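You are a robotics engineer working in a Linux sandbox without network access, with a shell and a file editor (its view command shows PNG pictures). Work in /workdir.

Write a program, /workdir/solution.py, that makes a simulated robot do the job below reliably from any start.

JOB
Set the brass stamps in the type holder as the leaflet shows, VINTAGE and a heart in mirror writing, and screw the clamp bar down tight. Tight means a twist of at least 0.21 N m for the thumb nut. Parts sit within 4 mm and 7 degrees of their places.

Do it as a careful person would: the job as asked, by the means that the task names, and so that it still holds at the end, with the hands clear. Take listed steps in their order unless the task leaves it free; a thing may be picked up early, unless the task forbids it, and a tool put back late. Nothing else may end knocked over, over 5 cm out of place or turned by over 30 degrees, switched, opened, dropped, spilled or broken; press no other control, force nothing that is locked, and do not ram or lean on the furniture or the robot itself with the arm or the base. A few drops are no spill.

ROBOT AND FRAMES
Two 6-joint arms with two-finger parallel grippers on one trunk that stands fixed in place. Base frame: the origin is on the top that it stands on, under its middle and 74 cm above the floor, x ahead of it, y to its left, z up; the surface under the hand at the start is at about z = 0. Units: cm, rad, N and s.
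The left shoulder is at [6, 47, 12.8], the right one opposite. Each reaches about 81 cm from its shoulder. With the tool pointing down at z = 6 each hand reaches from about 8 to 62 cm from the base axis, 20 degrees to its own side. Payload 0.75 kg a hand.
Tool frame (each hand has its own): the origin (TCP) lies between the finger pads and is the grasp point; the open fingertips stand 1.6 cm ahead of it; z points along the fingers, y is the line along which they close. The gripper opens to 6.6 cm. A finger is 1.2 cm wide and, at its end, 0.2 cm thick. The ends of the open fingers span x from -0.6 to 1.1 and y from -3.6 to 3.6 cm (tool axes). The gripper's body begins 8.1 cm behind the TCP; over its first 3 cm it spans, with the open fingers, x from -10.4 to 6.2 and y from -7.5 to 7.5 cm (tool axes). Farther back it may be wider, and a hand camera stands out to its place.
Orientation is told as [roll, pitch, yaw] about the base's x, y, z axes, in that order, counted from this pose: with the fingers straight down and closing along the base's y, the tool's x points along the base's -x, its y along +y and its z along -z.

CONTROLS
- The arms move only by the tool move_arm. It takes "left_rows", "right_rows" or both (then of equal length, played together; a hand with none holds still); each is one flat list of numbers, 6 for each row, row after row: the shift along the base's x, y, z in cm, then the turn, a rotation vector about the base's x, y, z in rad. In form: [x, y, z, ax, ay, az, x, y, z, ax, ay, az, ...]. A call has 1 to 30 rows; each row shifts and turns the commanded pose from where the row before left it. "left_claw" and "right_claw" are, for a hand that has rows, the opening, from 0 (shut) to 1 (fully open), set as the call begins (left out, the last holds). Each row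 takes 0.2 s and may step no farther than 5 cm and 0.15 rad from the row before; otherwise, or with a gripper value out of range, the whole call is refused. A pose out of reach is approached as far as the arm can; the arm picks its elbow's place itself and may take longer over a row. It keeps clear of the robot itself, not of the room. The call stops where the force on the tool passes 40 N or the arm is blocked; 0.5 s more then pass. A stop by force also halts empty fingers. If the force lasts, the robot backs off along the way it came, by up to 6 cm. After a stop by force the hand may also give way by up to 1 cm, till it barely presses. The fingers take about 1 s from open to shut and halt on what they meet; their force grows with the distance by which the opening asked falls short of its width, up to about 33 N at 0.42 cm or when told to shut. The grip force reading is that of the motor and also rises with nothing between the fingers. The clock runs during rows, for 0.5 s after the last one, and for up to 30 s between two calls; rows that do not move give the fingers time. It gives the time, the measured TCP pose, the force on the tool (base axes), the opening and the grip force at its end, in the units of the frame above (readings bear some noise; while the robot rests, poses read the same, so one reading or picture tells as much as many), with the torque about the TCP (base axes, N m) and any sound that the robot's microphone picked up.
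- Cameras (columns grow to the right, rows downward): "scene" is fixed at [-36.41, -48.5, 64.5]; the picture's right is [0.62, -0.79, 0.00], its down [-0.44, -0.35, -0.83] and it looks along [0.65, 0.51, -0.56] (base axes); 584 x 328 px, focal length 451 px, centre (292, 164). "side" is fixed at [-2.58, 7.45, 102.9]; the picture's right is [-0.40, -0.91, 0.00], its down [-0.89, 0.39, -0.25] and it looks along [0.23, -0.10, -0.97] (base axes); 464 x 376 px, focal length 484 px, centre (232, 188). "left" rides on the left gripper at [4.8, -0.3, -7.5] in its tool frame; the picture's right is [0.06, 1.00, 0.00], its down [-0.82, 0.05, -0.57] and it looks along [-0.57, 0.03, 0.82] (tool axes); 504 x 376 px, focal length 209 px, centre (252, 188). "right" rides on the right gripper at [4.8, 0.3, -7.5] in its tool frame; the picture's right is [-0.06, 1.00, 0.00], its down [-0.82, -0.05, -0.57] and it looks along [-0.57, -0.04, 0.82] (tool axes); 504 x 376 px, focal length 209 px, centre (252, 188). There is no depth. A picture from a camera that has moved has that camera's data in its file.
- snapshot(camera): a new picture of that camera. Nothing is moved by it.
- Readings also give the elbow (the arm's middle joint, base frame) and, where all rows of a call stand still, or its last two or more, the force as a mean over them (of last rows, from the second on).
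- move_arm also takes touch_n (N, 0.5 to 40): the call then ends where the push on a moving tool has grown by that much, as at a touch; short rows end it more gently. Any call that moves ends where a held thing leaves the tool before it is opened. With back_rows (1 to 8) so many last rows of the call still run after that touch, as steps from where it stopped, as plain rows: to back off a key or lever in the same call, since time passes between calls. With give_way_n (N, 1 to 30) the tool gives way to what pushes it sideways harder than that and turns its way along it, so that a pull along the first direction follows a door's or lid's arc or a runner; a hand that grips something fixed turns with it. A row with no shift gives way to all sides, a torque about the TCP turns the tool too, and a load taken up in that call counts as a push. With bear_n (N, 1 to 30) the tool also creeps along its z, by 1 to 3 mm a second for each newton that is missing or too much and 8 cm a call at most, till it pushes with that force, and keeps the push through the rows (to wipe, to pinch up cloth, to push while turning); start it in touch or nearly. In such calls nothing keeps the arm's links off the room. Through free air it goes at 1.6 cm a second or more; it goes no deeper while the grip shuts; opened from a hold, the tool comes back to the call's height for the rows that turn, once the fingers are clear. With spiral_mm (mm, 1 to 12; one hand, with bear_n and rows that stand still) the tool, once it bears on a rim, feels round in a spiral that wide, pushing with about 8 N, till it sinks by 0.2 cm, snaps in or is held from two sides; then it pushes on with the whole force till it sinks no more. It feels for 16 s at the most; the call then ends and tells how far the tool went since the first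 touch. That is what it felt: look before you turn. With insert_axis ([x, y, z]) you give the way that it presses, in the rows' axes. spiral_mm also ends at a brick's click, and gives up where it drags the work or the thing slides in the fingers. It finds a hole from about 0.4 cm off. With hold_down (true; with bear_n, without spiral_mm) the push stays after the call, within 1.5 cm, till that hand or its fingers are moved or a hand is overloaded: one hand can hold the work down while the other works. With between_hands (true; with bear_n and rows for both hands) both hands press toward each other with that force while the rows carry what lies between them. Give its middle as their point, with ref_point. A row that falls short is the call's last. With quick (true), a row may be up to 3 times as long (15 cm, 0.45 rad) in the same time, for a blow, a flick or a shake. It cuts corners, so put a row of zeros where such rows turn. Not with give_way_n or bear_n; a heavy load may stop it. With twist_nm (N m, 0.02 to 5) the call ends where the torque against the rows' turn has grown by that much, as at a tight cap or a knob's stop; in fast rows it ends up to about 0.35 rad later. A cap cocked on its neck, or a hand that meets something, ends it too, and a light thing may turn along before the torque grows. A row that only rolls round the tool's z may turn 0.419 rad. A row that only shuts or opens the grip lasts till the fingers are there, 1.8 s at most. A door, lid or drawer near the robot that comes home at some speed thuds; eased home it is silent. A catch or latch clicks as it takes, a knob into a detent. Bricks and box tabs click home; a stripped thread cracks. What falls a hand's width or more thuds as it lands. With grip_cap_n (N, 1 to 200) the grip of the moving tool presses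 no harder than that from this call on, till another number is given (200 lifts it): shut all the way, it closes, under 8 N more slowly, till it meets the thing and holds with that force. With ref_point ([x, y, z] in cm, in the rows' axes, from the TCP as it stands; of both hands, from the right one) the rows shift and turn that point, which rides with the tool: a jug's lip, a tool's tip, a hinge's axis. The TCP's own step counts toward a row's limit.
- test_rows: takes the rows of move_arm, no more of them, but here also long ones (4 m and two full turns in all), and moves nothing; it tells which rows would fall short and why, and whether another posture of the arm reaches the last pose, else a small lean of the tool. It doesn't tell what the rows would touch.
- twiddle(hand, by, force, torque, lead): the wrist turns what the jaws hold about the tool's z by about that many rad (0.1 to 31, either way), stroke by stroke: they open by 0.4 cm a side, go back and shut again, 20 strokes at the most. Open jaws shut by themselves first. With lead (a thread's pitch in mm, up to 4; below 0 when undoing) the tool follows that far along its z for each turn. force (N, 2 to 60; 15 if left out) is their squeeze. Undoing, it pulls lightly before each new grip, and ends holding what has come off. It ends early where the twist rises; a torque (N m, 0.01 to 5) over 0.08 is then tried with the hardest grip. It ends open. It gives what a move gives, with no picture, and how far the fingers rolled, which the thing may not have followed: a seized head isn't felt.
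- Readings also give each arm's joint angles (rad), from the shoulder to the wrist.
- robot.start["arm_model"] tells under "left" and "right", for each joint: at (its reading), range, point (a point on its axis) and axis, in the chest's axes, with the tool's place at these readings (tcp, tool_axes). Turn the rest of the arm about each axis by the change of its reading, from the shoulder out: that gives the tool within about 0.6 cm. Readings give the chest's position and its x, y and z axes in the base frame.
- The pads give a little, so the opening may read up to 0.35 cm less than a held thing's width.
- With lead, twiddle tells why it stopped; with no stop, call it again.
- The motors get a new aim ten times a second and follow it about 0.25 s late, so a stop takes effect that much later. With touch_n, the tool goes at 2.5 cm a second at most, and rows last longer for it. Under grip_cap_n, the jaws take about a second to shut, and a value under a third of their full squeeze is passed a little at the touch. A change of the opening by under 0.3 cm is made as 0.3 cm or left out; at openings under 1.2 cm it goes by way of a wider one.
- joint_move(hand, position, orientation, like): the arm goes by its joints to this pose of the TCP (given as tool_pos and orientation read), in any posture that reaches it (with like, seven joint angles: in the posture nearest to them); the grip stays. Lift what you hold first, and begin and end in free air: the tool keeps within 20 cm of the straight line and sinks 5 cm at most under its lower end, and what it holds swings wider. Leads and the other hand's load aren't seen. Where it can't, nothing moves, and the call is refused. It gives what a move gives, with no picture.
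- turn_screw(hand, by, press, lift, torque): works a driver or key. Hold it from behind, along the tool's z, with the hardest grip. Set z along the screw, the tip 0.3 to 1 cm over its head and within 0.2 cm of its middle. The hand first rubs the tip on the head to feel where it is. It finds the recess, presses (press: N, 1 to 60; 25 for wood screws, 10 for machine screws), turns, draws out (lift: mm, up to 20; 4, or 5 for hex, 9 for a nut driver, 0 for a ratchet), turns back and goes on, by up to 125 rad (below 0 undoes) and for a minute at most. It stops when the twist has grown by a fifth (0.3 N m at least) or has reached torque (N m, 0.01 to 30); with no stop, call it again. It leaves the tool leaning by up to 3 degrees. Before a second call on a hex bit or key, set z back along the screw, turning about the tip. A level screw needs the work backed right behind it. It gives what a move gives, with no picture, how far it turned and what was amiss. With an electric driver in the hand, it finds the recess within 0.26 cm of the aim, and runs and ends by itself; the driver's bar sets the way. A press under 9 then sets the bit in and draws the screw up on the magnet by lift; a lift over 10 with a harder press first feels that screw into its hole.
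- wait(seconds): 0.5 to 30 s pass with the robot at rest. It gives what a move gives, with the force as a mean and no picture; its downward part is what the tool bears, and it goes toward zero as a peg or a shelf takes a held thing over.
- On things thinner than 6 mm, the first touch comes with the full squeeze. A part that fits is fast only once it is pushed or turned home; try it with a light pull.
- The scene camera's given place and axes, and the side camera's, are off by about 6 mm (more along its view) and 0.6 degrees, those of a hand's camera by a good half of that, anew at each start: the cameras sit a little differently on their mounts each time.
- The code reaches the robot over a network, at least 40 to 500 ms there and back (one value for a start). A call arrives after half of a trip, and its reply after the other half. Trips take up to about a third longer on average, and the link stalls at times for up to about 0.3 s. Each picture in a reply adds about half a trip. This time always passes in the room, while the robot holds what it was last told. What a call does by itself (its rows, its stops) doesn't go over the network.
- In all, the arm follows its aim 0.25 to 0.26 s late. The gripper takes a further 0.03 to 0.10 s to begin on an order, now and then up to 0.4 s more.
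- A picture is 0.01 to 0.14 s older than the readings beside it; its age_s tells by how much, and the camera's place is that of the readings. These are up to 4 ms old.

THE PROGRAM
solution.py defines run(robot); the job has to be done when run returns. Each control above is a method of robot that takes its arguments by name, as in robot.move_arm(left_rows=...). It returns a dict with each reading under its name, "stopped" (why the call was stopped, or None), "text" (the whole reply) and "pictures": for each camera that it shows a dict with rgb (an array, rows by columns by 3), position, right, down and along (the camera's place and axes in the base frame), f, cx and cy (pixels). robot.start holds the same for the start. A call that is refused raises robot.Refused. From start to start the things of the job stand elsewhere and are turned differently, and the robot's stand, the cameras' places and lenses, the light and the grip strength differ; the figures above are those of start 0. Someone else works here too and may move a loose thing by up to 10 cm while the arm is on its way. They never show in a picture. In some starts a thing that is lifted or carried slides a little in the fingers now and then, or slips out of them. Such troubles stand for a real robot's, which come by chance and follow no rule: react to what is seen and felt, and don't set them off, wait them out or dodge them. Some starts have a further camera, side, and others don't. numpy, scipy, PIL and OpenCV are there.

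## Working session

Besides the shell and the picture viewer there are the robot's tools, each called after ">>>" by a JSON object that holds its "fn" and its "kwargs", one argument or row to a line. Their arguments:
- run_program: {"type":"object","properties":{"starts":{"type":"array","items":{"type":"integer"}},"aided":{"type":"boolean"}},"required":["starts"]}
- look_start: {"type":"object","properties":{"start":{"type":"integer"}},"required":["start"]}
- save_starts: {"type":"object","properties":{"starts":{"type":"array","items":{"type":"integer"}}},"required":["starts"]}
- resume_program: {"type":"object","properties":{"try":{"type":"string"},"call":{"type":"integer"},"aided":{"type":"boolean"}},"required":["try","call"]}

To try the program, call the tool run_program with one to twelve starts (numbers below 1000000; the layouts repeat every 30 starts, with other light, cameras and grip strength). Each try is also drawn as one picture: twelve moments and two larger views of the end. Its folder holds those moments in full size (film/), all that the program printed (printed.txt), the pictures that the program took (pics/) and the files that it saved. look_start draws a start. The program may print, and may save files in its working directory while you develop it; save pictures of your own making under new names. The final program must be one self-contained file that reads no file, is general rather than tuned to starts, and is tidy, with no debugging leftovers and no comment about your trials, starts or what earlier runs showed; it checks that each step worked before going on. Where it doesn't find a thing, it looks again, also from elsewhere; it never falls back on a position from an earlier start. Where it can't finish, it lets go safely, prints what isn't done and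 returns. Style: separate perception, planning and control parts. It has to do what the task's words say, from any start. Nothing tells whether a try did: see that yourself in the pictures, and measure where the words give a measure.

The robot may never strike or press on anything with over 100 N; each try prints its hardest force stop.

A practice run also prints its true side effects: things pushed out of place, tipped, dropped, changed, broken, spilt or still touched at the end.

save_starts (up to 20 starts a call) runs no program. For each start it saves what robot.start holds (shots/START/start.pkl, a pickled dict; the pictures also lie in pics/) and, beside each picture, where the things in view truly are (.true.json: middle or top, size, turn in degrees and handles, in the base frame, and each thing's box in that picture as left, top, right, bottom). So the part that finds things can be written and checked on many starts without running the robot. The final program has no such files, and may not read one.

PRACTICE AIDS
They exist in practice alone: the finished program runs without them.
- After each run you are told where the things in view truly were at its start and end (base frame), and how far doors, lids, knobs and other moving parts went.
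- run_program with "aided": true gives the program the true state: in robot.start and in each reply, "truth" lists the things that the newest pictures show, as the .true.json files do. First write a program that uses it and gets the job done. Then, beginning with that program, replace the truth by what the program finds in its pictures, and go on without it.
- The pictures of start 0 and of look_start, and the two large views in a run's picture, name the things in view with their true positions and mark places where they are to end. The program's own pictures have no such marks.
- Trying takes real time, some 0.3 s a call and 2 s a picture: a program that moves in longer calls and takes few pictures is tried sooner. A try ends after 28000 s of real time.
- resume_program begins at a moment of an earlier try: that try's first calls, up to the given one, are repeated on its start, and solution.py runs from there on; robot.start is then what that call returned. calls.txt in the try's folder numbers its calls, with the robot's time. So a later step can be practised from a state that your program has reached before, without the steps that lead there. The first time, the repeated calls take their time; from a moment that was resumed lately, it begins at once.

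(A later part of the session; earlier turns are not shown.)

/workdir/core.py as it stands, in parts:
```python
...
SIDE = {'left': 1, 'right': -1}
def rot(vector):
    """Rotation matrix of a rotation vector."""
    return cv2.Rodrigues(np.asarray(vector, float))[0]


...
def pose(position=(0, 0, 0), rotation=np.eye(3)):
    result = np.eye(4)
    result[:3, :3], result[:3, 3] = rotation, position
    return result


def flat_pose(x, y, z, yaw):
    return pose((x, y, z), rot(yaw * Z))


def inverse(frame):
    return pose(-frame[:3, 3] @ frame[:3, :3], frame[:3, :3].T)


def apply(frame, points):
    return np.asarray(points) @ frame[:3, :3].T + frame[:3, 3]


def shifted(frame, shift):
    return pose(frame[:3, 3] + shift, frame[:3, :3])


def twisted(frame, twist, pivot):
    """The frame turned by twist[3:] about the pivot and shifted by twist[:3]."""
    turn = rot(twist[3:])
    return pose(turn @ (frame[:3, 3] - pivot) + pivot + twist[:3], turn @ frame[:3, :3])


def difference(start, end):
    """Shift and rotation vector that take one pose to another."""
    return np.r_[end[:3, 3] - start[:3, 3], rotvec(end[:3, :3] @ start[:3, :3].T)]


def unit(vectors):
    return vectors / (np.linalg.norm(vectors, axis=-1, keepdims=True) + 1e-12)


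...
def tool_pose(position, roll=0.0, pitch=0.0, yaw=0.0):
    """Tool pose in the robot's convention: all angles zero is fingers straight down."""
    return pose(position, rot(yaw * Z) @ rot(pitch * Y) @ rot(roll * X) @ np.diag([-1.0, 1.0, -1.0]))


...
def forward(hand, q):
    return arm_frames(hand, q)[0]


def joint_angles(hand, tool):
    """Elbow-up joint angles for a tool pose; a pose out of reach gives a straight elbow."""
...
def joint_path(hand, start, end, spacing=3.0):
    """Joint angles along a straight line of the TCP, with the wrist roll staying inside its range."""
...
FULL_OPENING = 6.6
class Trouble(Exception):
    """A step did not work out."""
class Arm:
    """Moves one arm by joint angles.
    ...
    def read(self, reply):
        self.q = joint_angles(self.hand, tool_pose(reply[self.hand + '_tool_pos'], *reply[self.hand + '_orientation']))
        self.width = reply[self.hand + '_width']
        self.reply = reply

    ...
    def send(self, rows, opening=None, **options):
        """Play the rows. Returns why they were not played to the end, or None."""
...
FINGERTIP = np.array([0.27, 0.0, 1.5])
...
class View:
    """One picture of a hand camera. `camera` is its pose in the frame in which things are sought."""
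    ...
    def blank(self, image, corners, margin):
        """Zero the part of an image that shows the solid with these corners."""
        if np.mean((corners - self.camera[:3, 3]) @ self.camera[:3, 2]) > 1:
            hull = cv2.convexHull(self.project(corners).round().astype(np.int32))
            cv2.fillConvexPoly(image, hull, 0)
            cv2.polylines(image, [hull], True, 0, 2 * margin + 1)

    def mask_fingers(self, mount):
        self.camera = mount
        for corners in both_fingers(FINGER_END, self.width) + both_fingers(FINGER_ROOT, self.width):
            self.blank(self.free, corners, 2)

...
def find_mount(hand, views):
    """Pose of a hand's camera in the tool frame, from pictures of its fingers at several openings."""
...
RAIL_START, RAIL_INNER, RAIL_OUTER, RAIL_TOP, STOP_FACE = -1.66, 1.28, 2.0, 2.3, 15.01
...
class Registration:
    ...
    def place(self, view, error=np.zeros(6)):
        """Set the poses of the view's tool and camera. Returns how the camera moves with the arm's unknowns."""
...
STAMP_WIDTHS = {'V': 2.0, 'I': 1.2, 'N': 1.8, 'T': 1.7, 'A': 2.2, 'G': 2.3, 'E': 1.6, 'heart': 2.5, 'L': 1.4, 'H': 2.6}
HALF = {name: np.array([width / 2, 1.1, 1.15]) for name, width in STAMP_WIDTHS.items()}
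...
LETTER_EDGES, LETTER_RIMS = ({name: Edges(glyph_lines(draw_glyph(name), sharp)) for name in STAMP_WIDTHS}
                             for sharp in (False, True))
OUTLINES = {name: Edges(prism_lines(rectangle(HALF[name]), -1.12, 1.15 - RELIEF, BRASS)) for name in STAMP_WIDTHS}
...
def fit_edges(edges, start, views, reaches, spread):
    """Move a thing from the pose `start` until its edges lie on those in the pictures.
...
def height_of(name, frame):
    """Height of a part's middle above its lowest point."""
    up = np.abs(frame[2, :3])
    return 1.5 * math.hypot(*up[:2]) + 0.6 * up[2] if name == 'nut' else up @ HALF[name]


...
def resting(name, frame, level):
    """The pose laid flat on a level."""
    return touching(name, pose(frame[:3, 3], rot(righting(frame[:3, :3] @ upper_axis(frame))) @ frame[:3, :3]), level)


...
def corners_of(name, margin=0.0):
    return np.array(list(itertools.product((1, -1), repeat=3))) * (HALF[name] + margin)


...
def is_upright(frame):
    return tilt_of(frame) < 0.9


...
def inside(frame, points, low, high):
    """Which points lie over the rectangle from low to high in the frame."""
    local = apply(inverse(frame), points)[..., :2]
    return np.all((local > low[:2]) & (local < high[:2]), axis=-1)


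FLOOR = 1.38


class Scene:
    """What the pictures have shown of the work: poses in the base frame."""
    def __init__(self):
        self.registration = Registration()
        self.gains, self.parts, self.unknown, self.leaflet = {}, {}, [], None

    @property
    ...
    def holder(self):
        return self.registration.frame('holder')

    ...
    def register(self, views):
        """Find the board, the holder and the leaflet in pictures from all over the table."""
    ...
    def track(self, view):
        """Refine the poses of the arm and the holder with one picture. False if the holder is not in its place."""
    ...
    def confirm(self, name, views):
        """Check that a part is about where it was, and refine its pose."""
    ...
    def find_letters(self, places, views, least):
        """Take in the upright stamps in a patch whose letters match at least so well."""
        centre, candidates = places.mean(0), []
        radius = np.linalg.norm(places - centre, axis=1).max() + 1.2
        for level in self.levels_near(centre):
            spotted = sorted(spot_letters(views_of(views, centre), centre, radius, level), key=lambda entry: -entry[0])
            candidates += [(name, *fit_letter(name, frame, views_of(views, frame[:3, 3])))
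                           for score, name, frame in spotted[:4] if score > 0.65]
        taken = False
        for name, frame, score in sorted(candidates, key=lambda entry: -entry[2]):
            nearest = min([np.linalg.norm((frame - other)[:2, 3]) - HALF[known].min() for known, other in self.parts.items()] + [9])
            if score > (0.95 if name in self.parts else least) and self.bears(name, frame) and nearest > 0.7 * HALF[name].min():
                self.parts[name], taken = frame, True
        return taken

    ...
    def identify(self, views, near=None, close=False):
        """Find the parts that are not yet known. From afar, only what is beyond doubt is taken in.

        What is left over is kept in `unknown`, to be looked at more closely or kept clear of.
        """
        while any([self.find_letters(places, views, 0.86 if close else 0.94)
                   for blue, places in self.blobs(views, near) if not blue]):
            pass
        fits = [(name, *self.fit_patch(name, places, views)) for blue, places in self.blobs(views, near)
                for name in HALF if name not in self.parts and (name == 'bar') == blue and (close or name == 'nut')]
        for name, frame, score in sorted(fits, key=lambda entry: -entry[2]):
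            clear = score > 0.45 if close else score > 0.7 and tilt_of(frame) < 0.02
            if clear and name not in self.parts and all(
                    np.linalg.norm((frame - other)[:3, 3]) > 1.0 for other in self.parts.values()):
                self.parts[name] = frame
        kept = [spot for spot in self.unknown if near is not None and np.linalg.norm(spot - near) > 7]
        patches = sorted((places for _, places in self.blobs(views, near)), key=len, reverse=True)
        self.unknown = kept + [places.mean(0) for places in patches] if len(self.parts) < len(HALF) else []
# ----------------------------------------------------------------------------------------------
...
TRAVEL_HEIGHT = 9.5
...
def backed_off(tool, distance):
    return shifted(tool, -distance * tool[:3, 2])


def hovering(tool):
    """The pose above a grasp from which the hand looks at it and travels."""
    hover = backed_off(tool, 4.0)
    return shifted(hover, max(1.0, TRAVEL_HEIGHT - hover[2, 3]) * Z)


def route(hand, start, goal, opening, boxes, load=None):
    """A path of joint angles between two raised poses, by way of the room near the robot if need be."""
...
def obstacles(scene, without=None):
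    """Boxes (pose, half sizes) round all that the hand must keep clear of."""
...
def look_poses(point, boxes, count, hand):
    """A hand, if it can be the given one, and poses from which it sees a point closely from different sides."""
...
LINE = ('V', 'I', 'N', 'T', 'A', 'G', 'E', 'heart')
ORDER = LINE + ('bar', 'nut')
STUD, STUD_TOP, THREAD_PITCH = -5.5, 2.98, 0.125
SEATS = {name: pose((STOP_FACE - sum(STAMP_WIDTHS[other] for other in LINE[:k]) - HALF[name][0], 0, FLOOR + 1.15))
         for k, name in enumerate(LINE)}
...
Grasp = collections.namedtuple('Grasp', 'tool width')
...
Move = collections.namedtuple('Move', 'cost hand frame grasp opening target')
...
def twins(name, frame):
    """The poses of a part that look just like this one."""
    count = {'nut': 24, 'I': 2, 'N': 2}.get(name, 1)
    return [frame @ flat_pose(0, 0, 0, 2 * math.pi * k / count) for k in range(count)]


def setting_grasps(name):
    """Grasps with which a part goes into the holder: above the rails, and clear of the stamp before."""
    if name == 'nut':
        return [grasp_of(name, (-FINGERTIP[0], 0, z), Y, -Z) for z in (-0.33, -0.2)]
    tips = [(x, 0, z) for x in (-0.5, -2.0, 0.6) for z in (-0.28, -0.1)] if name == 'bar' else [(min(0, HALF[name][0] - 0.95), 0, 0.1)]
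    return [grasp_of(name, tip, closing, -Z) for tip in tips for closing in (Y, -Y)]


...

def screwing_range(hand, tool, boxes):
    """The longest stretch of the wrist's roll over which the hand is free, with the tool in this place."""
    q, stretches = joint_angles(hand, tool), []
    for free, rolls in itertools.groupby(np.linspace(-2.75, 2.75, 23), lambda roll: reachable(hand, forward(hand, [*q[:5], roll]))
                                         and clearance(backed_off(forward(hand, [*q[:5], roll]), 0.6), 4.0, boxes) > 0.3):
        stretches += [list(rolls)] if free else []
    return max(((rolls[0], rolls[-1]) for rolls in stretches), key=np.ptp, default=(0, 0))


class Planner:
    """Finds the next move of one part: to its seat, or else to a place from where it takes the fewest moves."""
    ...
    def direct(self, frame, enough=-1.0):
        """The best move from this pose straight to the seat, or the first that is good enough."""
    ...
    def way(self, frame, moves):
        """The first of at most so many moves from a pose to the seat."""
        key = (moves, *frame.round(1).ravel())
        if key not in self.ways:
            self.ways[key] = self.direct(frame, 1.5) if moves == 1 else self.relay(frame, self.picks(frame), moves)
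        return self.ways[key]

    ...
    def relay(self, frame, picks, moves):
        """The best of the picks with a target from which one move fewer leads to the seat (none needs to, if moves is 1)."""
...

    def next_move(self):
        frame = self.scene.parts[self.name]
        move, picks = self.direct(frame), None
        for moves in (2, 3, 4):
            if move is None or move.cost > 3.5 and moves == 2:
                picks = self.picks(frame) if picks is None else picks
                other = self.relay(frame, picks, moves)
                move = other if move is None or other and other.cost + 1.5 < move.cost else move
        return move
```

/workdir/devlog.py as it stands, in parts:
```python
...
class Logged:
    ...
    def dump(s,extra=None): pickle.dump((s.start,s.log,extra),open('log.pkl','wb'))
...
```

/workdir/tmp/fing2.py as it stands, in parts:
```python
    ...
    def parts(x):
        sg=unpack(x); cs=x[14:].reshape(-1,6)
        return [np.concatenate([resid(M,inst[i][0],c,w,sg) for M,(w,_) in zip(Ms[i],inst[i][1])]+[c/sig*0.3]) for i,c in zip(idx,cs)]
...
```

```bash
cd /workdir && python - <<'E'
p='src/b_control.py'; s=open(p).read()
s=s.rstrip('\n')+'''

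    def roll(self, angle):
        """Roll the wrist on from where it was told to be. Returns the upward torque on the tool."""
        stopped = self.send([np.r_[0, 0, 0, angle * self.command[:3, 2]], np.zeros(6), np.zeros(6)])
        if stopped:
            raise Trouble(f'the {self.hand} wrist was stopped: {stopped}')
        return self.reply[self.hand + '_torque'][2]


'''
open(p,'w').write(s)

p='src/d_parts.py'; s=open(p).read()
s=s.replace('''FLOOR = 1.38


class Scene:''','''class Load:
    """A part between the fingers: its pose in the tool frame, followed in the hand camera's pictures."""
    SLIDING = (0.5, 0.02, 0.5, 0.02, 0.15, 0.02)

    def __init__(self, name, frame, grasp):
        # The closing fingers centre the part and turn it square to their pads.
        turn = rot(np.cross(frame[:3, :3] @ grasp.tool[:3, 1], Y))
        self.name, self.grasp, self.frame = name, grasp, pose(frame[:3, 3] * (1, 0, 1), turn @ frame[:3, :3])
        self.first_seen = None

    def corners(self, margin=0.0):
        return apply(self.frame, corners_of(self.name, margin))

    def follow(self, view):
        """Take over how the part has slid since the first picture. False if the picture no longer shows it."""
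        lettered = self.name in STAMP_WIDTHS and unit(view.camera[:3, 3] - self.frame[:3, 3]) @ self.frame[:3, 2] > 0.5
        edges = (LETTER_RIMS if lettered else OUTLINES)[self.name]
        if self.first_seen is None:
            seen, support = fit_edges(edges, self.frame, [view], (0.3, 0.3, 0.2, 0.1, 0.1), self.SLIDING)
            self.first_seen = inverse(seen) @ self.frame, support
            return True
        bias, usual = self.first_seen
        before = self.frame @ inverse(bias)
        seen, support = fit_edges(edges, before, [view], (0.3, 0.3, 0.2, 0.1, 0.1), self.SLIDING)
        if support < 0.85 * usual:
            starts = [twisted(before, np.array([x, 0, z, 0, pitch, 0]), FINGERTIP)
                      for x in (-0.4, 0, 0.4) for z in (0, 0.4) for pitch in (-0.25, 0, 0.25)]
            seen, support = max([(seen, support + 0.05)] + [
                fit_edges(edges, start, [view], (0.3, 0.3, 0.2, 0.1, 0.1), self.SLIDING) for start in starts], key=lambda fit: fit[1])
        slide = difference(before, seen)
        if np.linalg.norm(slide[:3]) > 0.07 or abs(slide[4]) > 0.04:
            self.frame = twisted(self.frame, slide * (1, 0, 1, 0, 1, 0), before[:3, 3])
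        return support > 0.5 * usual


FLOOR = 1.38


class Scene:''')
s=s.replace('''        self.gains, self.parts, self.unknown, self.leaflet = {}, {}, [], None
''','''        self.gains, self.parts, self.unknown, self.leaflet, self.held = {}, {}, [], None, None

    @property
    def sought(self):
        return [name for name in HALF if name not in self.parts and name != self.held]
''')
s=s.replace('''                for name in HALF if name not in self.parts and (name == 'bar') == blue and (close or name == 'nut')]''','''                for name in self.sought if (name == 'bar') == blue and (close or name == 'nut')]''')
s=s.replace('''for places in patches] if len(self.parts) < len(HALF) else []''','''for places in patches] if self.sought else []''')
s=s.replace('''                           for score, name, frame in spotted[:4] if score > 0.65]''','''                           for score, name, frame in spotted[:4] if score > 0.65 and name != self.held]''')
s=s.rstrip('\n')+'''

    def recheck(self, views, near=None):
        """Forget the parts, of all or of those near a point, that the pictures no longer show in their places."""
        for name, frame in list(self.parts.items()):
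            if (near is None or np.linalg.norm(frame[:3, 3] - near) < 4) and not self.confirm(name, views):
                del self.parts[name]


'''
open(p,'w').write(s)
p='src/e_plan.py'; s=open(p).read()
s=s.replace('''def screwing_range(''','''def is_seated(scene, name):
    """Whether a part is known to be in its place in the holder; the nut may be at any height on the stud."""
    if name not in scene.parts:
        return False
    misses = [difference(SEATS[name], inverse(scene.holder) @ twin) for twin in twins(name, scene.parts[name])]
    limits = (0.35, 0.35, 0.9, 0.15, 0.15, 0.15) if name == 'nut' else (0.35, 0.3, 0.3, 0.1, 0.1, 0.11)
    return any(np.all(np.abs(miss) < limits) for miss in misses)


def next_part(scene):
    """The part to be moved next, and whether only to get it out of the way. None once all are seated."""
    open_parts = list(itertools.dropwhile(lambda name: is_seated(scene, name), ORDER))
    if not open_parts:
        return None, False
    in_the_way = [name for name, frame in scene.parts.items() if (name in open_parts[1:] or name not in ORDER)
                  and inside(scene.holder, frame[:3, 3], (STUD - 3, -3), (STOP_FACE + 1, 3))]
    if in_the_way:
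        return max(in_the_way, key=lambda name: scene.parts[name][2, 3]), True
    return open_parts[0], False


def nut_tool(hand, holder, grasp_tool, height, roll):
    """The tool pose that holds the nut on the stud's axis at a height, with the wrist at this roll."""
    def turned(angle):
        return holder @ flat_pose(STUD, 0, height, angle) @ grasp_tool
    return turned(joint_angles(hand, turned(0))[5] - roll)


def screwing_range(''')
s=s.replace('''    def next_move(self):
        frame''','''    def next_move(self, aside=False):
        frame''').replace('''        move, picks = self.direct(frame), None
''','''        if aside:
            return self.relay(frame, self.picks(frame), 1)
        move, picks = self.direct(frame), None
''')
open(p,'w').write(s.rstrip('\n')+'\n\n\n')
E
cat > src/f_hand.py <<'E'
# ----------------------------------------------------------------------------------------------
# Control: an arm guided by its camera
# ----------------------------------------------------------------------------------------------

class Hand:
    """An arm with its camera and its load, moved to true poses in the scene."""

    def __init__(self, robot, side, scene):
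        self.robot, self.side, self.scene = robot, side, scene
        self.arm, self.load, self.shut = Arm(robot, side), None, False
        self.home = tool_pose((26, 46 * SIDE[side], 20))

    @property
    def offsets(self):
        return self.scene.registration.offsets(self.side)

    @property
    def q(self):
        return self.arm.q + self.offsets

    @property
    def tool(self):
        return forward(self.side, self.q)

    def follow(self, path, **options):
        stopped = self.arm.follow([q - self.offsets for q in path], **options)
        if stopped:
            raise Trouble(f'the {self.side} arm was stopped: {stopped}')

    def move(self, tool, **options):
        """Go straight to a pose."""
        self.follow(joint_path(self.side, self.q, joint_angles(self.side, tool)), **options)

    def travel(self, tool, opening=None):
        """Go to a raised pose, round whatever is in the way."""
        if self.scene.leaflet is None:
            return self.move(tool, opening=opening)
        self.follow(route(self.side, self.q, joint_angles(self.side, tool), max(opening or 0, self.arm.width),
                          obstacles(self.scene), self.load and self.load.corners()), opening=opening)

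    def settle(self, tool, tolerance):
        """Go to a pose nearby, and correct until the tool is there; the height may be less exact."""
        for _ in range(6):
            miss = difference(self.tool, tool)
            if np.linalg.norm(miss[:3] * (1, 1, 0.5)) < tolerance and np.linalg.norm(miss[3:]) < 0.02:
                break
            self.move(tool)

    def grip(self, opening):
        self.arm.grip(opening)
        self.shut = opening == 0

    def take_up(self, load):
        self.load, self.scene.held = load, load and load.name

    def release(self, gap):
        """Open the fingers by this much and back off."""
        self.grip(self.arm.width + gap)
        self.take_up(None)
        tool = self.tool
        self.follow([joint_angles(self.side, backed_off(tool, 2.5))]
                    + joint_path(self.side, joint_angles(self.side, backed_off(tool, 2.5)), joint_angles(self.side, hovering(tool))))

    def lift(self):
        """Go straight up to the height for travel."""
        self.move(shifted(self.tool, max(1.0, TRAVEL_HEIGHT - self.tool[2, 3]) * Z), free=False)

    def withdraw(self):
        """Get clear of the work after a setback, keeping only a load that is still held."""
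        if self.load:
            self.grip(0)
            if abs(self.arm.width - self.load.grasp.width) > 0.6:
                self.take_up(None)
        if self.tool[2, 3] < TRAVEL_HEIGHT - 1:
            self.lift() if self.load else self.release(1.2 if self.shut else 0.0)

    def picture(self):
        return View(self.robot.snapshot(camera=self.side)['pictures'][self.side], self.side, self.arm.q, self.arm.width)

    def look(self):
        """A picture of the room, placed by the arm's readings. It also tells how the load sits."""
        view, registration = self.picture(), self.scene.registration
        view.mask_fingers(registration.mounts[self.side])
        view.rgb *= self.scene.gains.get(self.side, 1)
        if self.load:
            self.load.in_sight = self.load.follow(view)
            view.blank(view.free, self.load.corners(0.15), 2)
        registration.place(view)
        return view


E
cat > src/g_job.py <<'E'
# ----------------------------------------------------------------------------------------------
# The job
# ----------------------------------------------------------------------------------------------

# Tool poses (x, y toward the hand's own side, z, pitch, yaw) from which a hand sees its half of the table.
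SURVEY = [(16, 32, 18, 0, 0), (26, 34, 18, 0, 0), (28, 32, 18, -0.35, 0), (30, 32, 18, -0.65, 0),
          (30, 10, 18, -0.65, 0), (28, 12, 18, -0.35, 0), (25, 8, 18, 0, 0), (16, 11, 18, 0, 0),
          (24, 6, 15, 0, -1.5), (26, 20, 15, -0.3, -1.5), (24, 24, 15, 0, 1.5), (26, 8, 15, -0.2, 1.5)]
SURVEY_SHIFTS = [(0, 0, 0), (-1, 4, -2), (0, -4, -1)]
MOST_SETBACKS, MOST_MOVES = 14, 70
TIGHT, TWIST_AIM, TWIST_NOISE = 0.21, 0.30, 0.03


class Job:
    def __init__(self, robot):
        self.scene = Scene()
        self.hands = {side: Hand(robot, side, self.scene) for side in SIDE}
        self.hand, self.surveys, self.moves = None, 0, 0
        self.spot = None
        self.turned, self.tight = 0.0, False

    # Looking

    def use(self, side):
        """One hand works at a time, and the other waits at its side of the table."""
        if self.hand not in (None, self.hands[side]):
            self.hand.travel(self.hand.home)
        self.hand = self.hands[side]
        return self.hand

    def calibrate(self):
        for hand in self.hands.values():
            hand.move(hand.home)
        for side, hand in self.hands.items():
            hand.move(tool_pose((32, 46 * SIDE[side], 10), 0, 0.35))
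            views = []
            for opening in (FULL_OPENING, 3.6, 1.5):
                hand.grip(opening)
                views.append(hand.picture())
            self.scene.registration.mounts[side] = find_mount(side, views)
            hand.move(hand.home, opening=FULL_OPENING)

    def survey(self):
        """Look over the whole table, each time from somewhat other poses."""
        shift, views = SURVEY_SHIFTS[self.surveys % len(SURVEY_SHIFTS)], []
        self.surveys += 1
        for side in SIDE:
            hand = self.use(side)
            for x, y, z, pitch, yaw in SURVEY:
                tool = tool_pose(np.add((x, y, z), shift) * (1, SIDE[side], 1), 0, pitch, yaw * SIDE[side])
                hand.travel(tool, None if hand.load else FULL_OPENING)
                views.append(hand.look())
        if not self.scene.register(views):
            raise Trouble('the board, the holder or the leaflet was not found')
        self.scene.recheck(views)
        self.scene.identify(views)

    def close_views(self, point, count):
        side, poses = look_poses(point, obstacles(self.scene), count, self.hand.side)
        hand, views = self.use(side), []
        for tool in poses:
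            hand.travel(tool, FULL_OPENING)
            views.append(hand.look())
            self.scene.track(views[-1])
        if views:
            hand.lift()
        return views

    def inspect(self, point):
        """Look at a place from several sides, and find out what lies there."""
        views = self.close_views(point, 4)
        if views:
            self.scene.recheck(views, point)
            self.scene.identify(views, point, close=True)

    def missing(self):
        return [name for name in ORDER if name not in self.scene.parts]

    def take_stock(self):
        """Find all the parts: first where the work was last, then all over the table."""
        spot, self.spot = self.spot, None
        if spot is not None and not self.scene.held:
            self.inspect(spot)
            if not self.missing():
                return
        holding = self.hand if self.scene.held else None
        self.survey()
        if holding:
            self.put_aside(self.use(holding.side))
        for spot in list(self.scene.unknown):
            if any(np.linalg.norm(spot - other) < 1.5 for other in self.scene.unknown):
                self.inspect(spot)
        if self.missing():
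            raise Trouble('not found: ' + ', '.join(self.missing()))

    def look_in_hand(self, hand):
        """Take a picture with a load. Returns whether it shows the holder in its place."""
        in_place = self.scene.track(hand.look())
        if not hand.load.in_sight or abs(hand.arm.width - hand.load.grasp.width) > 0.6:
            raise Trouble(f'{hand.load.name} has slipped in the fingers')
        return in_place

    def check(self, hand, name, frame):
        """See that a part just let go has come to rest at this pose; if not, find out where it is."""
        self.scene.parts[name] = frame
        view = hand.look()
        self.scene.track(view)
        if not (is_upright(frame) and self.scene.confirm(name, [view])):
            del self.scene.parts[name]
            self.inspect(frame[:3, 3])
        if name not in self.scene.parts:
            self.spot = None
            raise Trouble(f'{name} is not where it was put')

    # Moving parts

    def pick(self, hand, name, move):
        scene = self.scene
        scene.parts[name], self.spot = move.frame, move.frame[:3, 3]
        hand.travel(hovering(move.frame @ move.grasp.tool), move.opening)
        view = hand.look()
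        scene.track(view)
        if not scene.confirm(name, [view]):
            del scene.parts[name]
            raise Trouble(f'{name} is not where it was')
        frame = scene.parts.pop(name)
        tool = frame @ move.grasp.tool
        hand.settle(backed_off(tool, 2.2), 0.12)
        hand.move(tool, pace=1.5, free=False)
        if np.linalg.norm(difference(hand.tool, tool)[:3]) > 0.45:
            raise Trouble(f'the fingers met something on the way to {name}')
        hand.settle(tool, 0.1)
        hand.grip(0)
        if abs(hand.arm.width - move.grasp.width + 0.1) > 0.25:
            raise Trouble(f'{name} was not gripped as planned')
        hand.take_up(Load(name, inverse(hand.tool) @ frame, move.grasp))
        hand.look()
        hand.lift()

    def put_down(self, hand, target):
        name, level = hand.load.name, target[2, 3] - height_of(hand.load.name, target)

        def tool(height):
            return shifted(target, height * Z) @ inverse(hand.load.frame)

        hand.travel(hovering(tool(0)))
        self.spot = target[:3, 3]
        self.look_in_hand(hand)
        hand.move(tool(1.2))
        self.look_in_hand(hand)
        hand.move(tool(0), free=False)
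        if (hand.tool - tool(0))[2, 3] > 0.45:
            raise Trouble(f'something lies where {name} was to be put down')
        hand.release(1.2)
        self.check(hand, name, resting(name, target, level))

    def put_aside(self, hand):
        load = hand.load
        frame = hand.tool @ load.frame
        held = Move(0.0, hand.side, frame, Grasp(inverse(load.frame), load.grasp.width), None, None)
        move = Planner(self.scene, load.name).relay(frame, [held], 1)
        if move is None:
            raise Trouble(f'there is no room to put {load.name} down')
        load.first_seen = None
        self.put_down(hand, move.target)

    def seat_tool(self, hand, seat, offset):
        """The tool pose that holds the load at an offset from a seat in the holder."""
        return self.scene.holder @ shifted(seat, offset) @ inverse(hand.load.frame)

    def offset_from(self, hand, seat):
        return (inverse(self.scene.holder) @ hand.tool @ hand.load.frame - seat)[:3, 3]

    def look_at_holder(self, hand):
        if not self.look_in_hand(hand):
            raise Trouble('the holder is not where it was')

    def come_over(self, hand, seat):
        hand.travel(hovering(self.seat_tool(hand, seat, 0 * Z)))
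        self.spot = (self.scene.holder @ seat)[:3, 3]
        self.look_at_holder(hand)

    def line_up(self, hand, seat, offset):
        """Hold the load exactly at an offset from its seat, by a close look."""
        hand.settle(self.seat_tool(hand, seat, offset), 0.2)
        self.look_at_holder(hand)
        hand.settle(self.seat_tool(hand, seat, offset), 0.06)

    def lower(self, hand, seat, offset):
        """Lower the load to an offset from its seat. False if it comes to stand on something higher."""
        hand.move(self.seat_tool(hand, seat, offset), free=False)
        return self.offset_from(hand, seat)[2] < offset[2] + 0.3

    def set_stamp(self, hand):
        """Lower a stamp between the rails a little behind its seat, and slide it up to the stamp before."""
        name, behind = hand.load.name, -0.45
        seat = SEATS[name]
        self.come_over(hand, seat)
        hand.move(self.seat_tool(hand, seat, (behind, 0, 2.8)))
        for across in (0, 0, 0.14, -0.14):
            self.line_up(hand, seat, (behind, across, 1.3))
            if self.lower(hand, seat, (behind, across, 0.05)):
                break
        else:
            raise Trouble(f'{name} does not go down between the rails')
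        for push in (0.22, 0.4):
            hand.move(self.seat_tool(hand, seat, (push, across, 0.05)), free=False)
            if self.offset_from(hand, seat)[0] < push - 0.12:
                break
        hand.release(1.3)
        self.check(hand, name, self.scene.holder @ seat)

    def set_bar(self, hand):
        """Bring the bar's nose up to the heart just above the stud, then lower its hole over the stud."""
        seat = SEATS['bar']
        self.come_over(hand, seat)
        above = STUD_TOP - FLOOR + 0.22
        hand.move(self.seat_tool(hand, seat, (-0.35, 0, 3.0)))
        hand.settle(self.seat_tool(hand, seat, (-0.35, 0, above)), 0.15)
        for along, across in ((0, 0), (0, 0), (-0.13, 0), (0.13, 0), (0, 0.13), (0, -0.13)):
            self.line_up(hand, seat, (along, across, above))
            if all(self.lower(hand, seat, (along, across, height)) for height in (1.0, 0.0)):
                break
        else:
            raise Trouble('the bar does not go down over the stud')
        hand.release(1.3)
        self.check(hand, 'bar', self.scene.holder @ seat)

    # The nut

    def nut_height(self):
        """Height of the nut's middle in the holder, as far as it has been turned."""
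        return max(STUD_TOP + 0.6 - self.turned * THREAD_PITCH / (2 * math.pi), SEATS['nut'][2, 3])

    def stroke(self, hand, grasp_tool, roll, screwing=True):
        """Roll the wrist about the stud; when screwing, follow the nut down with a light push."""
        start, path = hand.q[5], []
        rolls = np.linspace(start, roll, 2 + int(abs(roll - start) / 0.13))
        for before, after in zip(rolls, rolls[1:]):
            self.turned += (after - before) * screwing
            height = self.nut_height() - 0.06 * screwing
            path.append(joint_angles(hand.side, nut_tool(hand.side, self.scene.holder, grasp_tool, height, after)))
        hand.follow(path, free=False)

    def set_nut(self, hand):
        """Set the nut level on the stud and give it its first turn."""
        scene, self.turned = self.scene, 0.0
        low, high = screwing_range(hand.side, self.seat_tool(hand, SEATS['nut'], 0 * Z), obstacles(scene))
        tool = nut_tool(hand.side, scene.holder, inverse(hand.load.frame), self.nut_height(), low)
        seat = inverse(scene.holder) @ tool @ hand.load.frame
        self.come_over(hand, seat)
        hand.move(self.seat_tool(hand, seat, 1.4 * Z))
        self.line_up(hand, seat, 0.4 * Z)
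        hand.move(self.seat_tool(hand, seat, -0.2 * Z), free=False)
        self.stroke(hand, inverse(hand.load.frame), high - 0.1)
        hand.release(1.1)
        self.check(hand, 'nut', scene.holder @ pose((STUD, 0, self.nut_height())))

    def screw_gently(self, hand, high, idle):
        """Turn the nut in small steps till it is tight or the stroke ends. idle collects torques read while it ran free."""
        start, twist, stalled = hand.q[5], 0.0, 0
        while hand.q[5] < high and twist < TWIST_AIM and stalled < 4:
            torque = hand.arm.roll(0.035 if twist > 0.1 or stalled else 0.12)
            twist = torque - np.median(idle)
            stalled += twist > TIGHT + TWIST_NOISE
            if twist < 0.1:
                idle.append(torque)
        self.turned += hand.q[5] - start
        return twist >= TWIST_AIM or stalled >= 4

    def tighten(self):
        """Screw the nut down stroke by stroke, feeling for the twist as it nears the bar."""
        scene, grasp = self.scene, setting_grasps('nut')[0]
        seated, boxes = scene.holder @ SEATS['nut'] @ grasp.tool, obstacles(scene, 'nut')
        ranges = {side: screwing_range(side, seated, boxes) for side in SIDE}
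        hand = self.use(max(SIDE, key=lambda side: np.ptp(ranges[side]) + 0.5 * (side == self.hand.side)))
        (low, high), idle, self.spot = ranges[hand.side], [], seated[:3, 3]
        hand.travel(hovering(nut_tool(hand.side, scene.holder, grasp.tool, self.nut_height(), low)), 4.0)
        if not scene.track(hand.look()):
            self.spot = None
            raise Trouble('the holder is not where it was')
        tool = nut_tool(hand.side, scene.holder, grasp.tool, self.nut_height(), low)
        hand.settle(backed_off(tool, 1.6), 0.1)
        hand.settle(tool, 0.07)
        idle += [hand.arm.roll(0.05) for _ in range(3)]
        limit = self.turned + 45
        while not self.tight:
            hand.grip(0)
            if abs(hand.arm.width - 2.85) > 0.3 or self.turned > limit:
                raise Trouble('the nut does not screw down')
            if self.turned < 23:
                self.stroke(hand, grasp.tool, min(high - 0.1, hand.q[5] + 24 - self.turned))
            if self.turned >= 23:
                self.tight = self.screw_gently(hand, high - 0.15, idle)
            if not self.tight:
                hand.grip(4.0)
                self.stroke(hand, grasp.tool, low, screwing=False)
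                hand.settle(nut_tool(hand.side, scene.holder, grasp.tool, self.nut_height(), low), 0.07)
        hand.release(1.1)
        scene.parts['nut'] = scene.holder @ SEATS['nut']

    # The whole

    def review(self, names):
        """Look along the holder and make sure that these parts are seated."""
        views = [view for x in (11, 4, -4) for view in self.close_views(apply(self.scene.holder, (x, 0, 3)), 2)]
        self.spot = None
        for name in names:
            if not self.scene.confirm(name, views):
                del self.scene.parts[name]
        if not all(is_seated(self.scene, name) for name in names):
            raise Trouble('not seated: ' + ', '.join(name for name in names if not is_seated(self.scene, name)))

    def move_part(self, name, aside):
        move = Planner(self.scene, name).next_move(aside) or Planner(self.scene, name, least_room=-0.2).next_move(aside)
        if move is None:
            self.spot = self.scene.parts.pop(name)[:3, 3]
            raise Trouble(f'no way was found to grip {name}')
        if name == 'nut':
            self.tight = False
        hand = self.use(move.hand)
        self.pick(hand, name, move)
        if move.target is not None:
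            self.put_down(hand, move.target)
        else:
            {'bar': self.set_bar, 'nut': self.set_nut}.get(name, self.set_stamp)(hand)

    def assemble(self):
        while self.moves < MOST_MOVES:
            if self.missing():
                raise Trouble('not found: ' + ', '.join(self.missing()))
            name, aside = next_part(self.scene)
            if name is None:
                if not self.tight:
                    self.tighten()
                return self.review(ORDER)
            if name == 'bar' and not aside:
                self.review(LINE)
            self.moves += 1
            self.move_part(name, aside)

    def work(self):
        self.calibrate()
        for _ in range(MOST_SETBACKS):
            try:
                if self.hand:
                    self.hand.withdraw()
                self.take_stock()
                return self.assemble()
            except Trouble as trouble:
                print('Setback:', trouble)

    def finish(self):
        """Put down what is held, take the hands away and tell how things stand."""
        for hand in self.hands.values():
            for step in (hand.withdraw, lambda: hand.load and self.put_aside(self.use(hand.side)), lambda: hand.travel(hand.home)):
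                try:
                    step()
                except Trouble as trouble:
                    print('Setback:', trouble)
        undone = [name + ' is not in its place' for name in ORDER if not is_seated(self.scene, name)]
        undone += [] if self.tight else ['the nut is not tight']
        print('Not done: ' + '; '.join(undone) if undone else 'Done: the line is set and the clamp is tight.')


def run(robot):
    job = Job(robot)
    try:
        job.work()
    finally:
        job.finish()
E
cat > build.sh <<'E'
cat src/a_base.py src/b_control.py src/c_vision.py src/d_parts.py src/e_plan.py src/f_hand.py src/g_job.py > core.py
[ "$1" = dev ] && cat core.py src/z_dev.py > solution.py
[ "$1" = final ] && cp core.py solution.py
true
E
sh build.sh; python -c "import core"; ls runs/008_start19; python - <<'E'
import sys; sys.path.insert(0,'/workdir')
import pickle
st,log,_=pickle.load(open('/workdir/runs/008_start19/log.pkl','rb'))
print([t for t in st['truth'] if 'nut' in t['name'] or 'holder' in t['name']])
E
```

```text
calls.txt
film
film.png
log.pkl
pics
printed.txt
solution.py
[{'name': 'type holder', 'centre': [26.0, 0.5, 2.6], 'size': [32.8, 6.4, 3.0], 'yaw': -90.0, 'tilt': 0, 'foot_top_z': [1.1, 4.2]}, {'name': 'thumb nut', 'centre': [24.3, 20.8, 1.7], 'size': [3.0, 3.0, 1.2], 'yaw': 124.0, 'tilt': 0, 'foot_top_z': [1.1, 2.3]}]
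```

```bash
cd /workdir && cat > src/z_dev.py <<'E'


_run = run
def run(robot):
    import sys, traceback; sys.path.insert(0, '/workdir')
    from devlog import Logged
    robot = Logged(robot)
    out = open('trace.txt', 'w')
    try:
        import devtrace
        devtrace.install(globals(), robot, out)
        _run(robot)
    except Exception:
        print(traceback.format_exc()[-900:])
    finally:
        robot.dump(); out.close()
E
cat > devtrace.py <<'E'
"""dev only: tracing by monkeypatching"""
import numpy as np, time
np.set_printoptions(precision=2, suppress=True, linewidth=200)
TN={**{k:f'letter {k.lower()} stamp' for k in 'VINTAGELH'},'heart':'heart stamp','bar':'blue clamp bar','nut':'thumb nut'}
def install(G, robot, out):
    Job, Hand, Load, Scene, Arm = (G[k] for k in 'Job Hand Load Scene Arm'.split())
    inverse, difference, flat_pose, yaw_of = (G[k] for k in 'inverse difference flat_pose yaw_of'.split())
    count=lambda: robot.i if 'i' in robot.__dict__ else len(robot.log)
    def say(*a): print('%4d'%count(), *a, file=out, flush=True)
    G['print']=lambda *a:(say('!!!!',*a),print('[%d]'%count(),*a))
    def truth():
        T={}
        for e in [robot.start]+[l[2] for l in robot.log[:count()]]:
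            for t in e.get('truth') or []: T[t['name']]=t
        return T
    tp=lambda t:flat_pose(*t['centre'],np.radians(t['yaw']))
    P=lambda F:'%s yaw %.0f tilt %.0f'%(F[:3,3],np.degrees(yaw_of(F)),np.degrees(G['tilt_of'](F)))
    def rel(sc,n):
        s=n+' '+(P(inverse(sc.holder)@sc.parts[n]) if n in sc.parts else 'unknown'); T=truth()
        if TN[n] in T: R=inverse(tp(T['type holder']))@tp(T[TN[n]]); s+=' | true %s z %.2f yaw %.0f tilt %s'%(R[:2,3],T[TN[n]]['centre'][2]-1.12,np.degrees(yaw_of(R)),T[TN[n]]['tilt'])
        return s
    def wrap(cls,name,before=None,after=None):
        f=getattr(cls,name,None)
        if f is None: return
        def g(s,*a,**k):
            if before: before(s,*a,**k)
            r=f(s,*a,**k)
            if after: after(s,r,*a,**k)
            return r
        setattr(cls,name,g)
    stock=lambda sc:'sought %s unknown %s'%(sc.sought,[u[:2].round(0).tolist() for u in sc.unknown])
    def surveyed(s,r): say('survey done: holder',P(s.scene.holder),stock(s.scene))
    wrap(Job,'survey',lambda s:say('survey'),surveyed)
    def inspected(s,r,p):
        say('inspected',p,stock(s.scene))
        for n,F in s.scene.parts.items():
            if np.linalg.norm(F[:3,3]-p)<4: say('     ',P(F),'|',rel(s.scene,n))
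    wrap(Job,'inspect',None,inspected)
    lean=lambda T:round(np.degrees(np.arccos(min(1,-T[2,2]))))
    wrap(Job,'pick',lambda s,h,n,m:say('PICK',n,h.side,P(m.frame),'lean',lean(m.frame@m.grasp.tool),'open %.1f cost %.1f'%(m.opening,m.cost),'->',P(m.target) if m.target is not None else 'seat'),
         lambda s,r,h,n,m:say('   held',h.load.frame[:3,3],'want',inverse(m.grasp.tool)[:3,3],'w',h.arm.width,'f',h.arm.reply[h.side+'_grasp_force']))
    wrap(Job,'check',None,lambda s,r,h,n,F:say('   check',rel(s.scene,n)))
    wrap(Job,'lower',None,lambda s,r,h,seat,o:say('   lower',o,'at',s.offset_from(h,seat),r,'F',h.arm.reply[h.side+'_wrist_force']))
    wrap(Job,'line_up',None,lambda s,r,h,seat,o:say('   lined',s.offset_from(h,seat)-o))
    def releasing(h,gap):
        if h.load: say('   release',P(inverse(h.scene.holder)@h.tool@h.load.frame),'F',h.arm.reply[h.side+'_wrist_force'])
    wrap(Hand,'release',releasing)
    def reviewed(s,r,names):
        for n in names: say('   review',rel(s.scene,n))
    wrap(Job,'review',None,reviewed)
    wrap(Job,'stroke',None,lambda s,r,h,g,roll,screwing=True:screwing and say('   stroke %.1f Tz'%s.turned,h.arm.reply[h.side+'_torque'][2],'w',h.arm.width,(inverse(s.scene.holder)@h.tool)[:3,3],'F',h.arm.reply[h.side+'_wrist_force']))
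    T=[]
    wrap(Arm,'roll',None,lambda s,r,a:T.append(r))
    def gently(s,r,h,high,idle): say('   gently %.1f'%s.turned,r,'idle %.2f'%np.median(idle),np.array(T),(inverse(s.scene.holder)@h.tool)[:3,3]); T.clear()
    wrap(Job,'screw_gently',None,gently)
    fit=G['fit_edges']; last=[]
    def fe(*a):
        r=fit(*a); last.append(r); del last[:-20]; return r
    G['fit_edges']=fe
    old=[]
    def following(s,v): last.clear(); old[:]=[s.frame.copy()]
    wrap(Load,'follow',following,lambda s,r,v:say('      in hand',r,'fit %s sup %.2f'%((difference(old[0],last[0][0])*[1,1,1,57,57,57])[[0,2,4]],last[0][1]),'' if np.allclose(old[0],s.frame) else 'SLID %s'%(difference(old[0],s.frame)*[1,1,1,57,57,57])[[0,2,4]],'wide %.2f'%max(l[1] for l in last) if len(last)>1 else ''))
    H=[]
    def tracking(s,v): H[:]=[s.holder]
    def tracked(s,r,v):
        d=difference(H[0],s.holder)
        if not r or np.abs(d[:2]).max()>.12: say('      track',r,v.support,d[[0,1,5]])
    wrap(Scene,'track',tracking,tracked)
    C={}
    def confirming(s,n,vs): C[n]=s.parts[n]
    def confirmed(s,r,n,vs):
        d=difference(C[n],s.parts[n])
        if not r or np.abs(d[:2]).max()>.2: say('      confirm',n,r,d[[0,1,5]])
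    wrap(Scene,'confirm',confirming,confirmed)
E
sed -i 's/        self.first_seen = None$/        self.first_seen, self.in_sight = None, True/' src/d_parts.py; sh build.sh dev; python -c "import solution"
```

```text
(no output)
```

>>> {"fn": "run_program", "kwargs": {
  "starts": [19],
  "aided": true
}}

```text
start 19: the program ran to its end; ended at 2290 s after 1234 calls; force stops 0; side effects: none; picture: runs/013_start19/film.png
truly, at the start (base frame, cm): type holder middle [26.0, 0.5, 2.6], turned -90.0 degrees; letter v stamp middle [37.3, 18.4, 2.3], turned -177.0 degrees; letter i stamp middle [25.0, -22.9, 2.3], turned -54.0 degrees; letter n stamp middle [17.3, 2.9, 2.3], turned -94.0 degrees; letter t stamp middle [38.8, -24.4, 2.3], turned -131.0 degrees; letter a stamp middle [23.2, -30.9, 2.3], turned 13.0 degrees; letter g stamp middle [33.4, -3.8, 2.3], turned 88.0 degrees; letter e stamp middle [32.0, -8.5, 2.3], turned 54.0 degrees; heart stamp middle [37.5, -3.0, 2.3], turned -86.0 degrees; blue clamp bar middle [37.7, 26.6, 1.6], turned 101.0 degrees; thumb nut middle [24.3, 20.8, 1.7], turned 124.0 degrees; letter h stamp middle [37.5, 9.0, 2.3], turned -90.0 degrees; type board middle [29.0, -3.0, 0.6], turned -90.0 degrees; leaflet middle [53.5, -3.0, 13.3], turned -90.0 degrees; letter l stamp middle [37.5, -14.5, 2.3], turned -94.0 degrees
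truly, at the end (base frame, cm): type holder middle [26.1, 0.4, 2.6], turned -90.0 degrees; letter v stamp middle [26.1, -13.6, 3.7], turned -90.0 degrees; letter i stamp middle [26.0, -12.0, 3.7], turned 90.0 degrees; letter n stamp middle [26.1, -10.4, 3.7], turned 90.0 degrees; letter t stamp middle [26.0, -8.7, 3.7], turned -90.0 degrees; letter a stamp middle [26.0, -6.7, 3.7], turned -90.0 degrees; letter g stamp middle [26.0, -4.5, 3.7], turned -90.0 degrees; letter e stamp middle [26.0, -2.6, 3.7], turned -90.0 degrees; heart stamp middle [26.1, -0.5, 3.7], turned -90.0 degrees; blue clamp bar middle [26.1, 4.5, 3.0], turned -90.0 degrees; thumb nut middle [26.1, 5.9, 4.1], turned -20.0 degrees; letter l stamp middle [37.5, -14.5, 2.3], turned -94.0 degrees; leaflet middle [39.9, 84.0, 13.3], turned -90.0 degrees; letter h stamp middle [37.5, 9.0, 2.3], turned -90.0 degrees
[347] Setback: nut was not gripped as planned
[499] Setback: not seated: bar
[549] Setback: not found: bar
[609] Setback: not found: bar
[669] Setback: not found: bar
[729] Setback: not found: bar
[789] Setback: not found: bar
[854] Setback: not found: bar
[914] Setback: not found: bar
[974] Setback: not found: bar
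[1039] Setback: not found: bar
[1099] Setback: not found: bar
[1167] Setback: not found: bar
[1232] Setback: not found: bar
[1234] Not done: bar is not in its place
```

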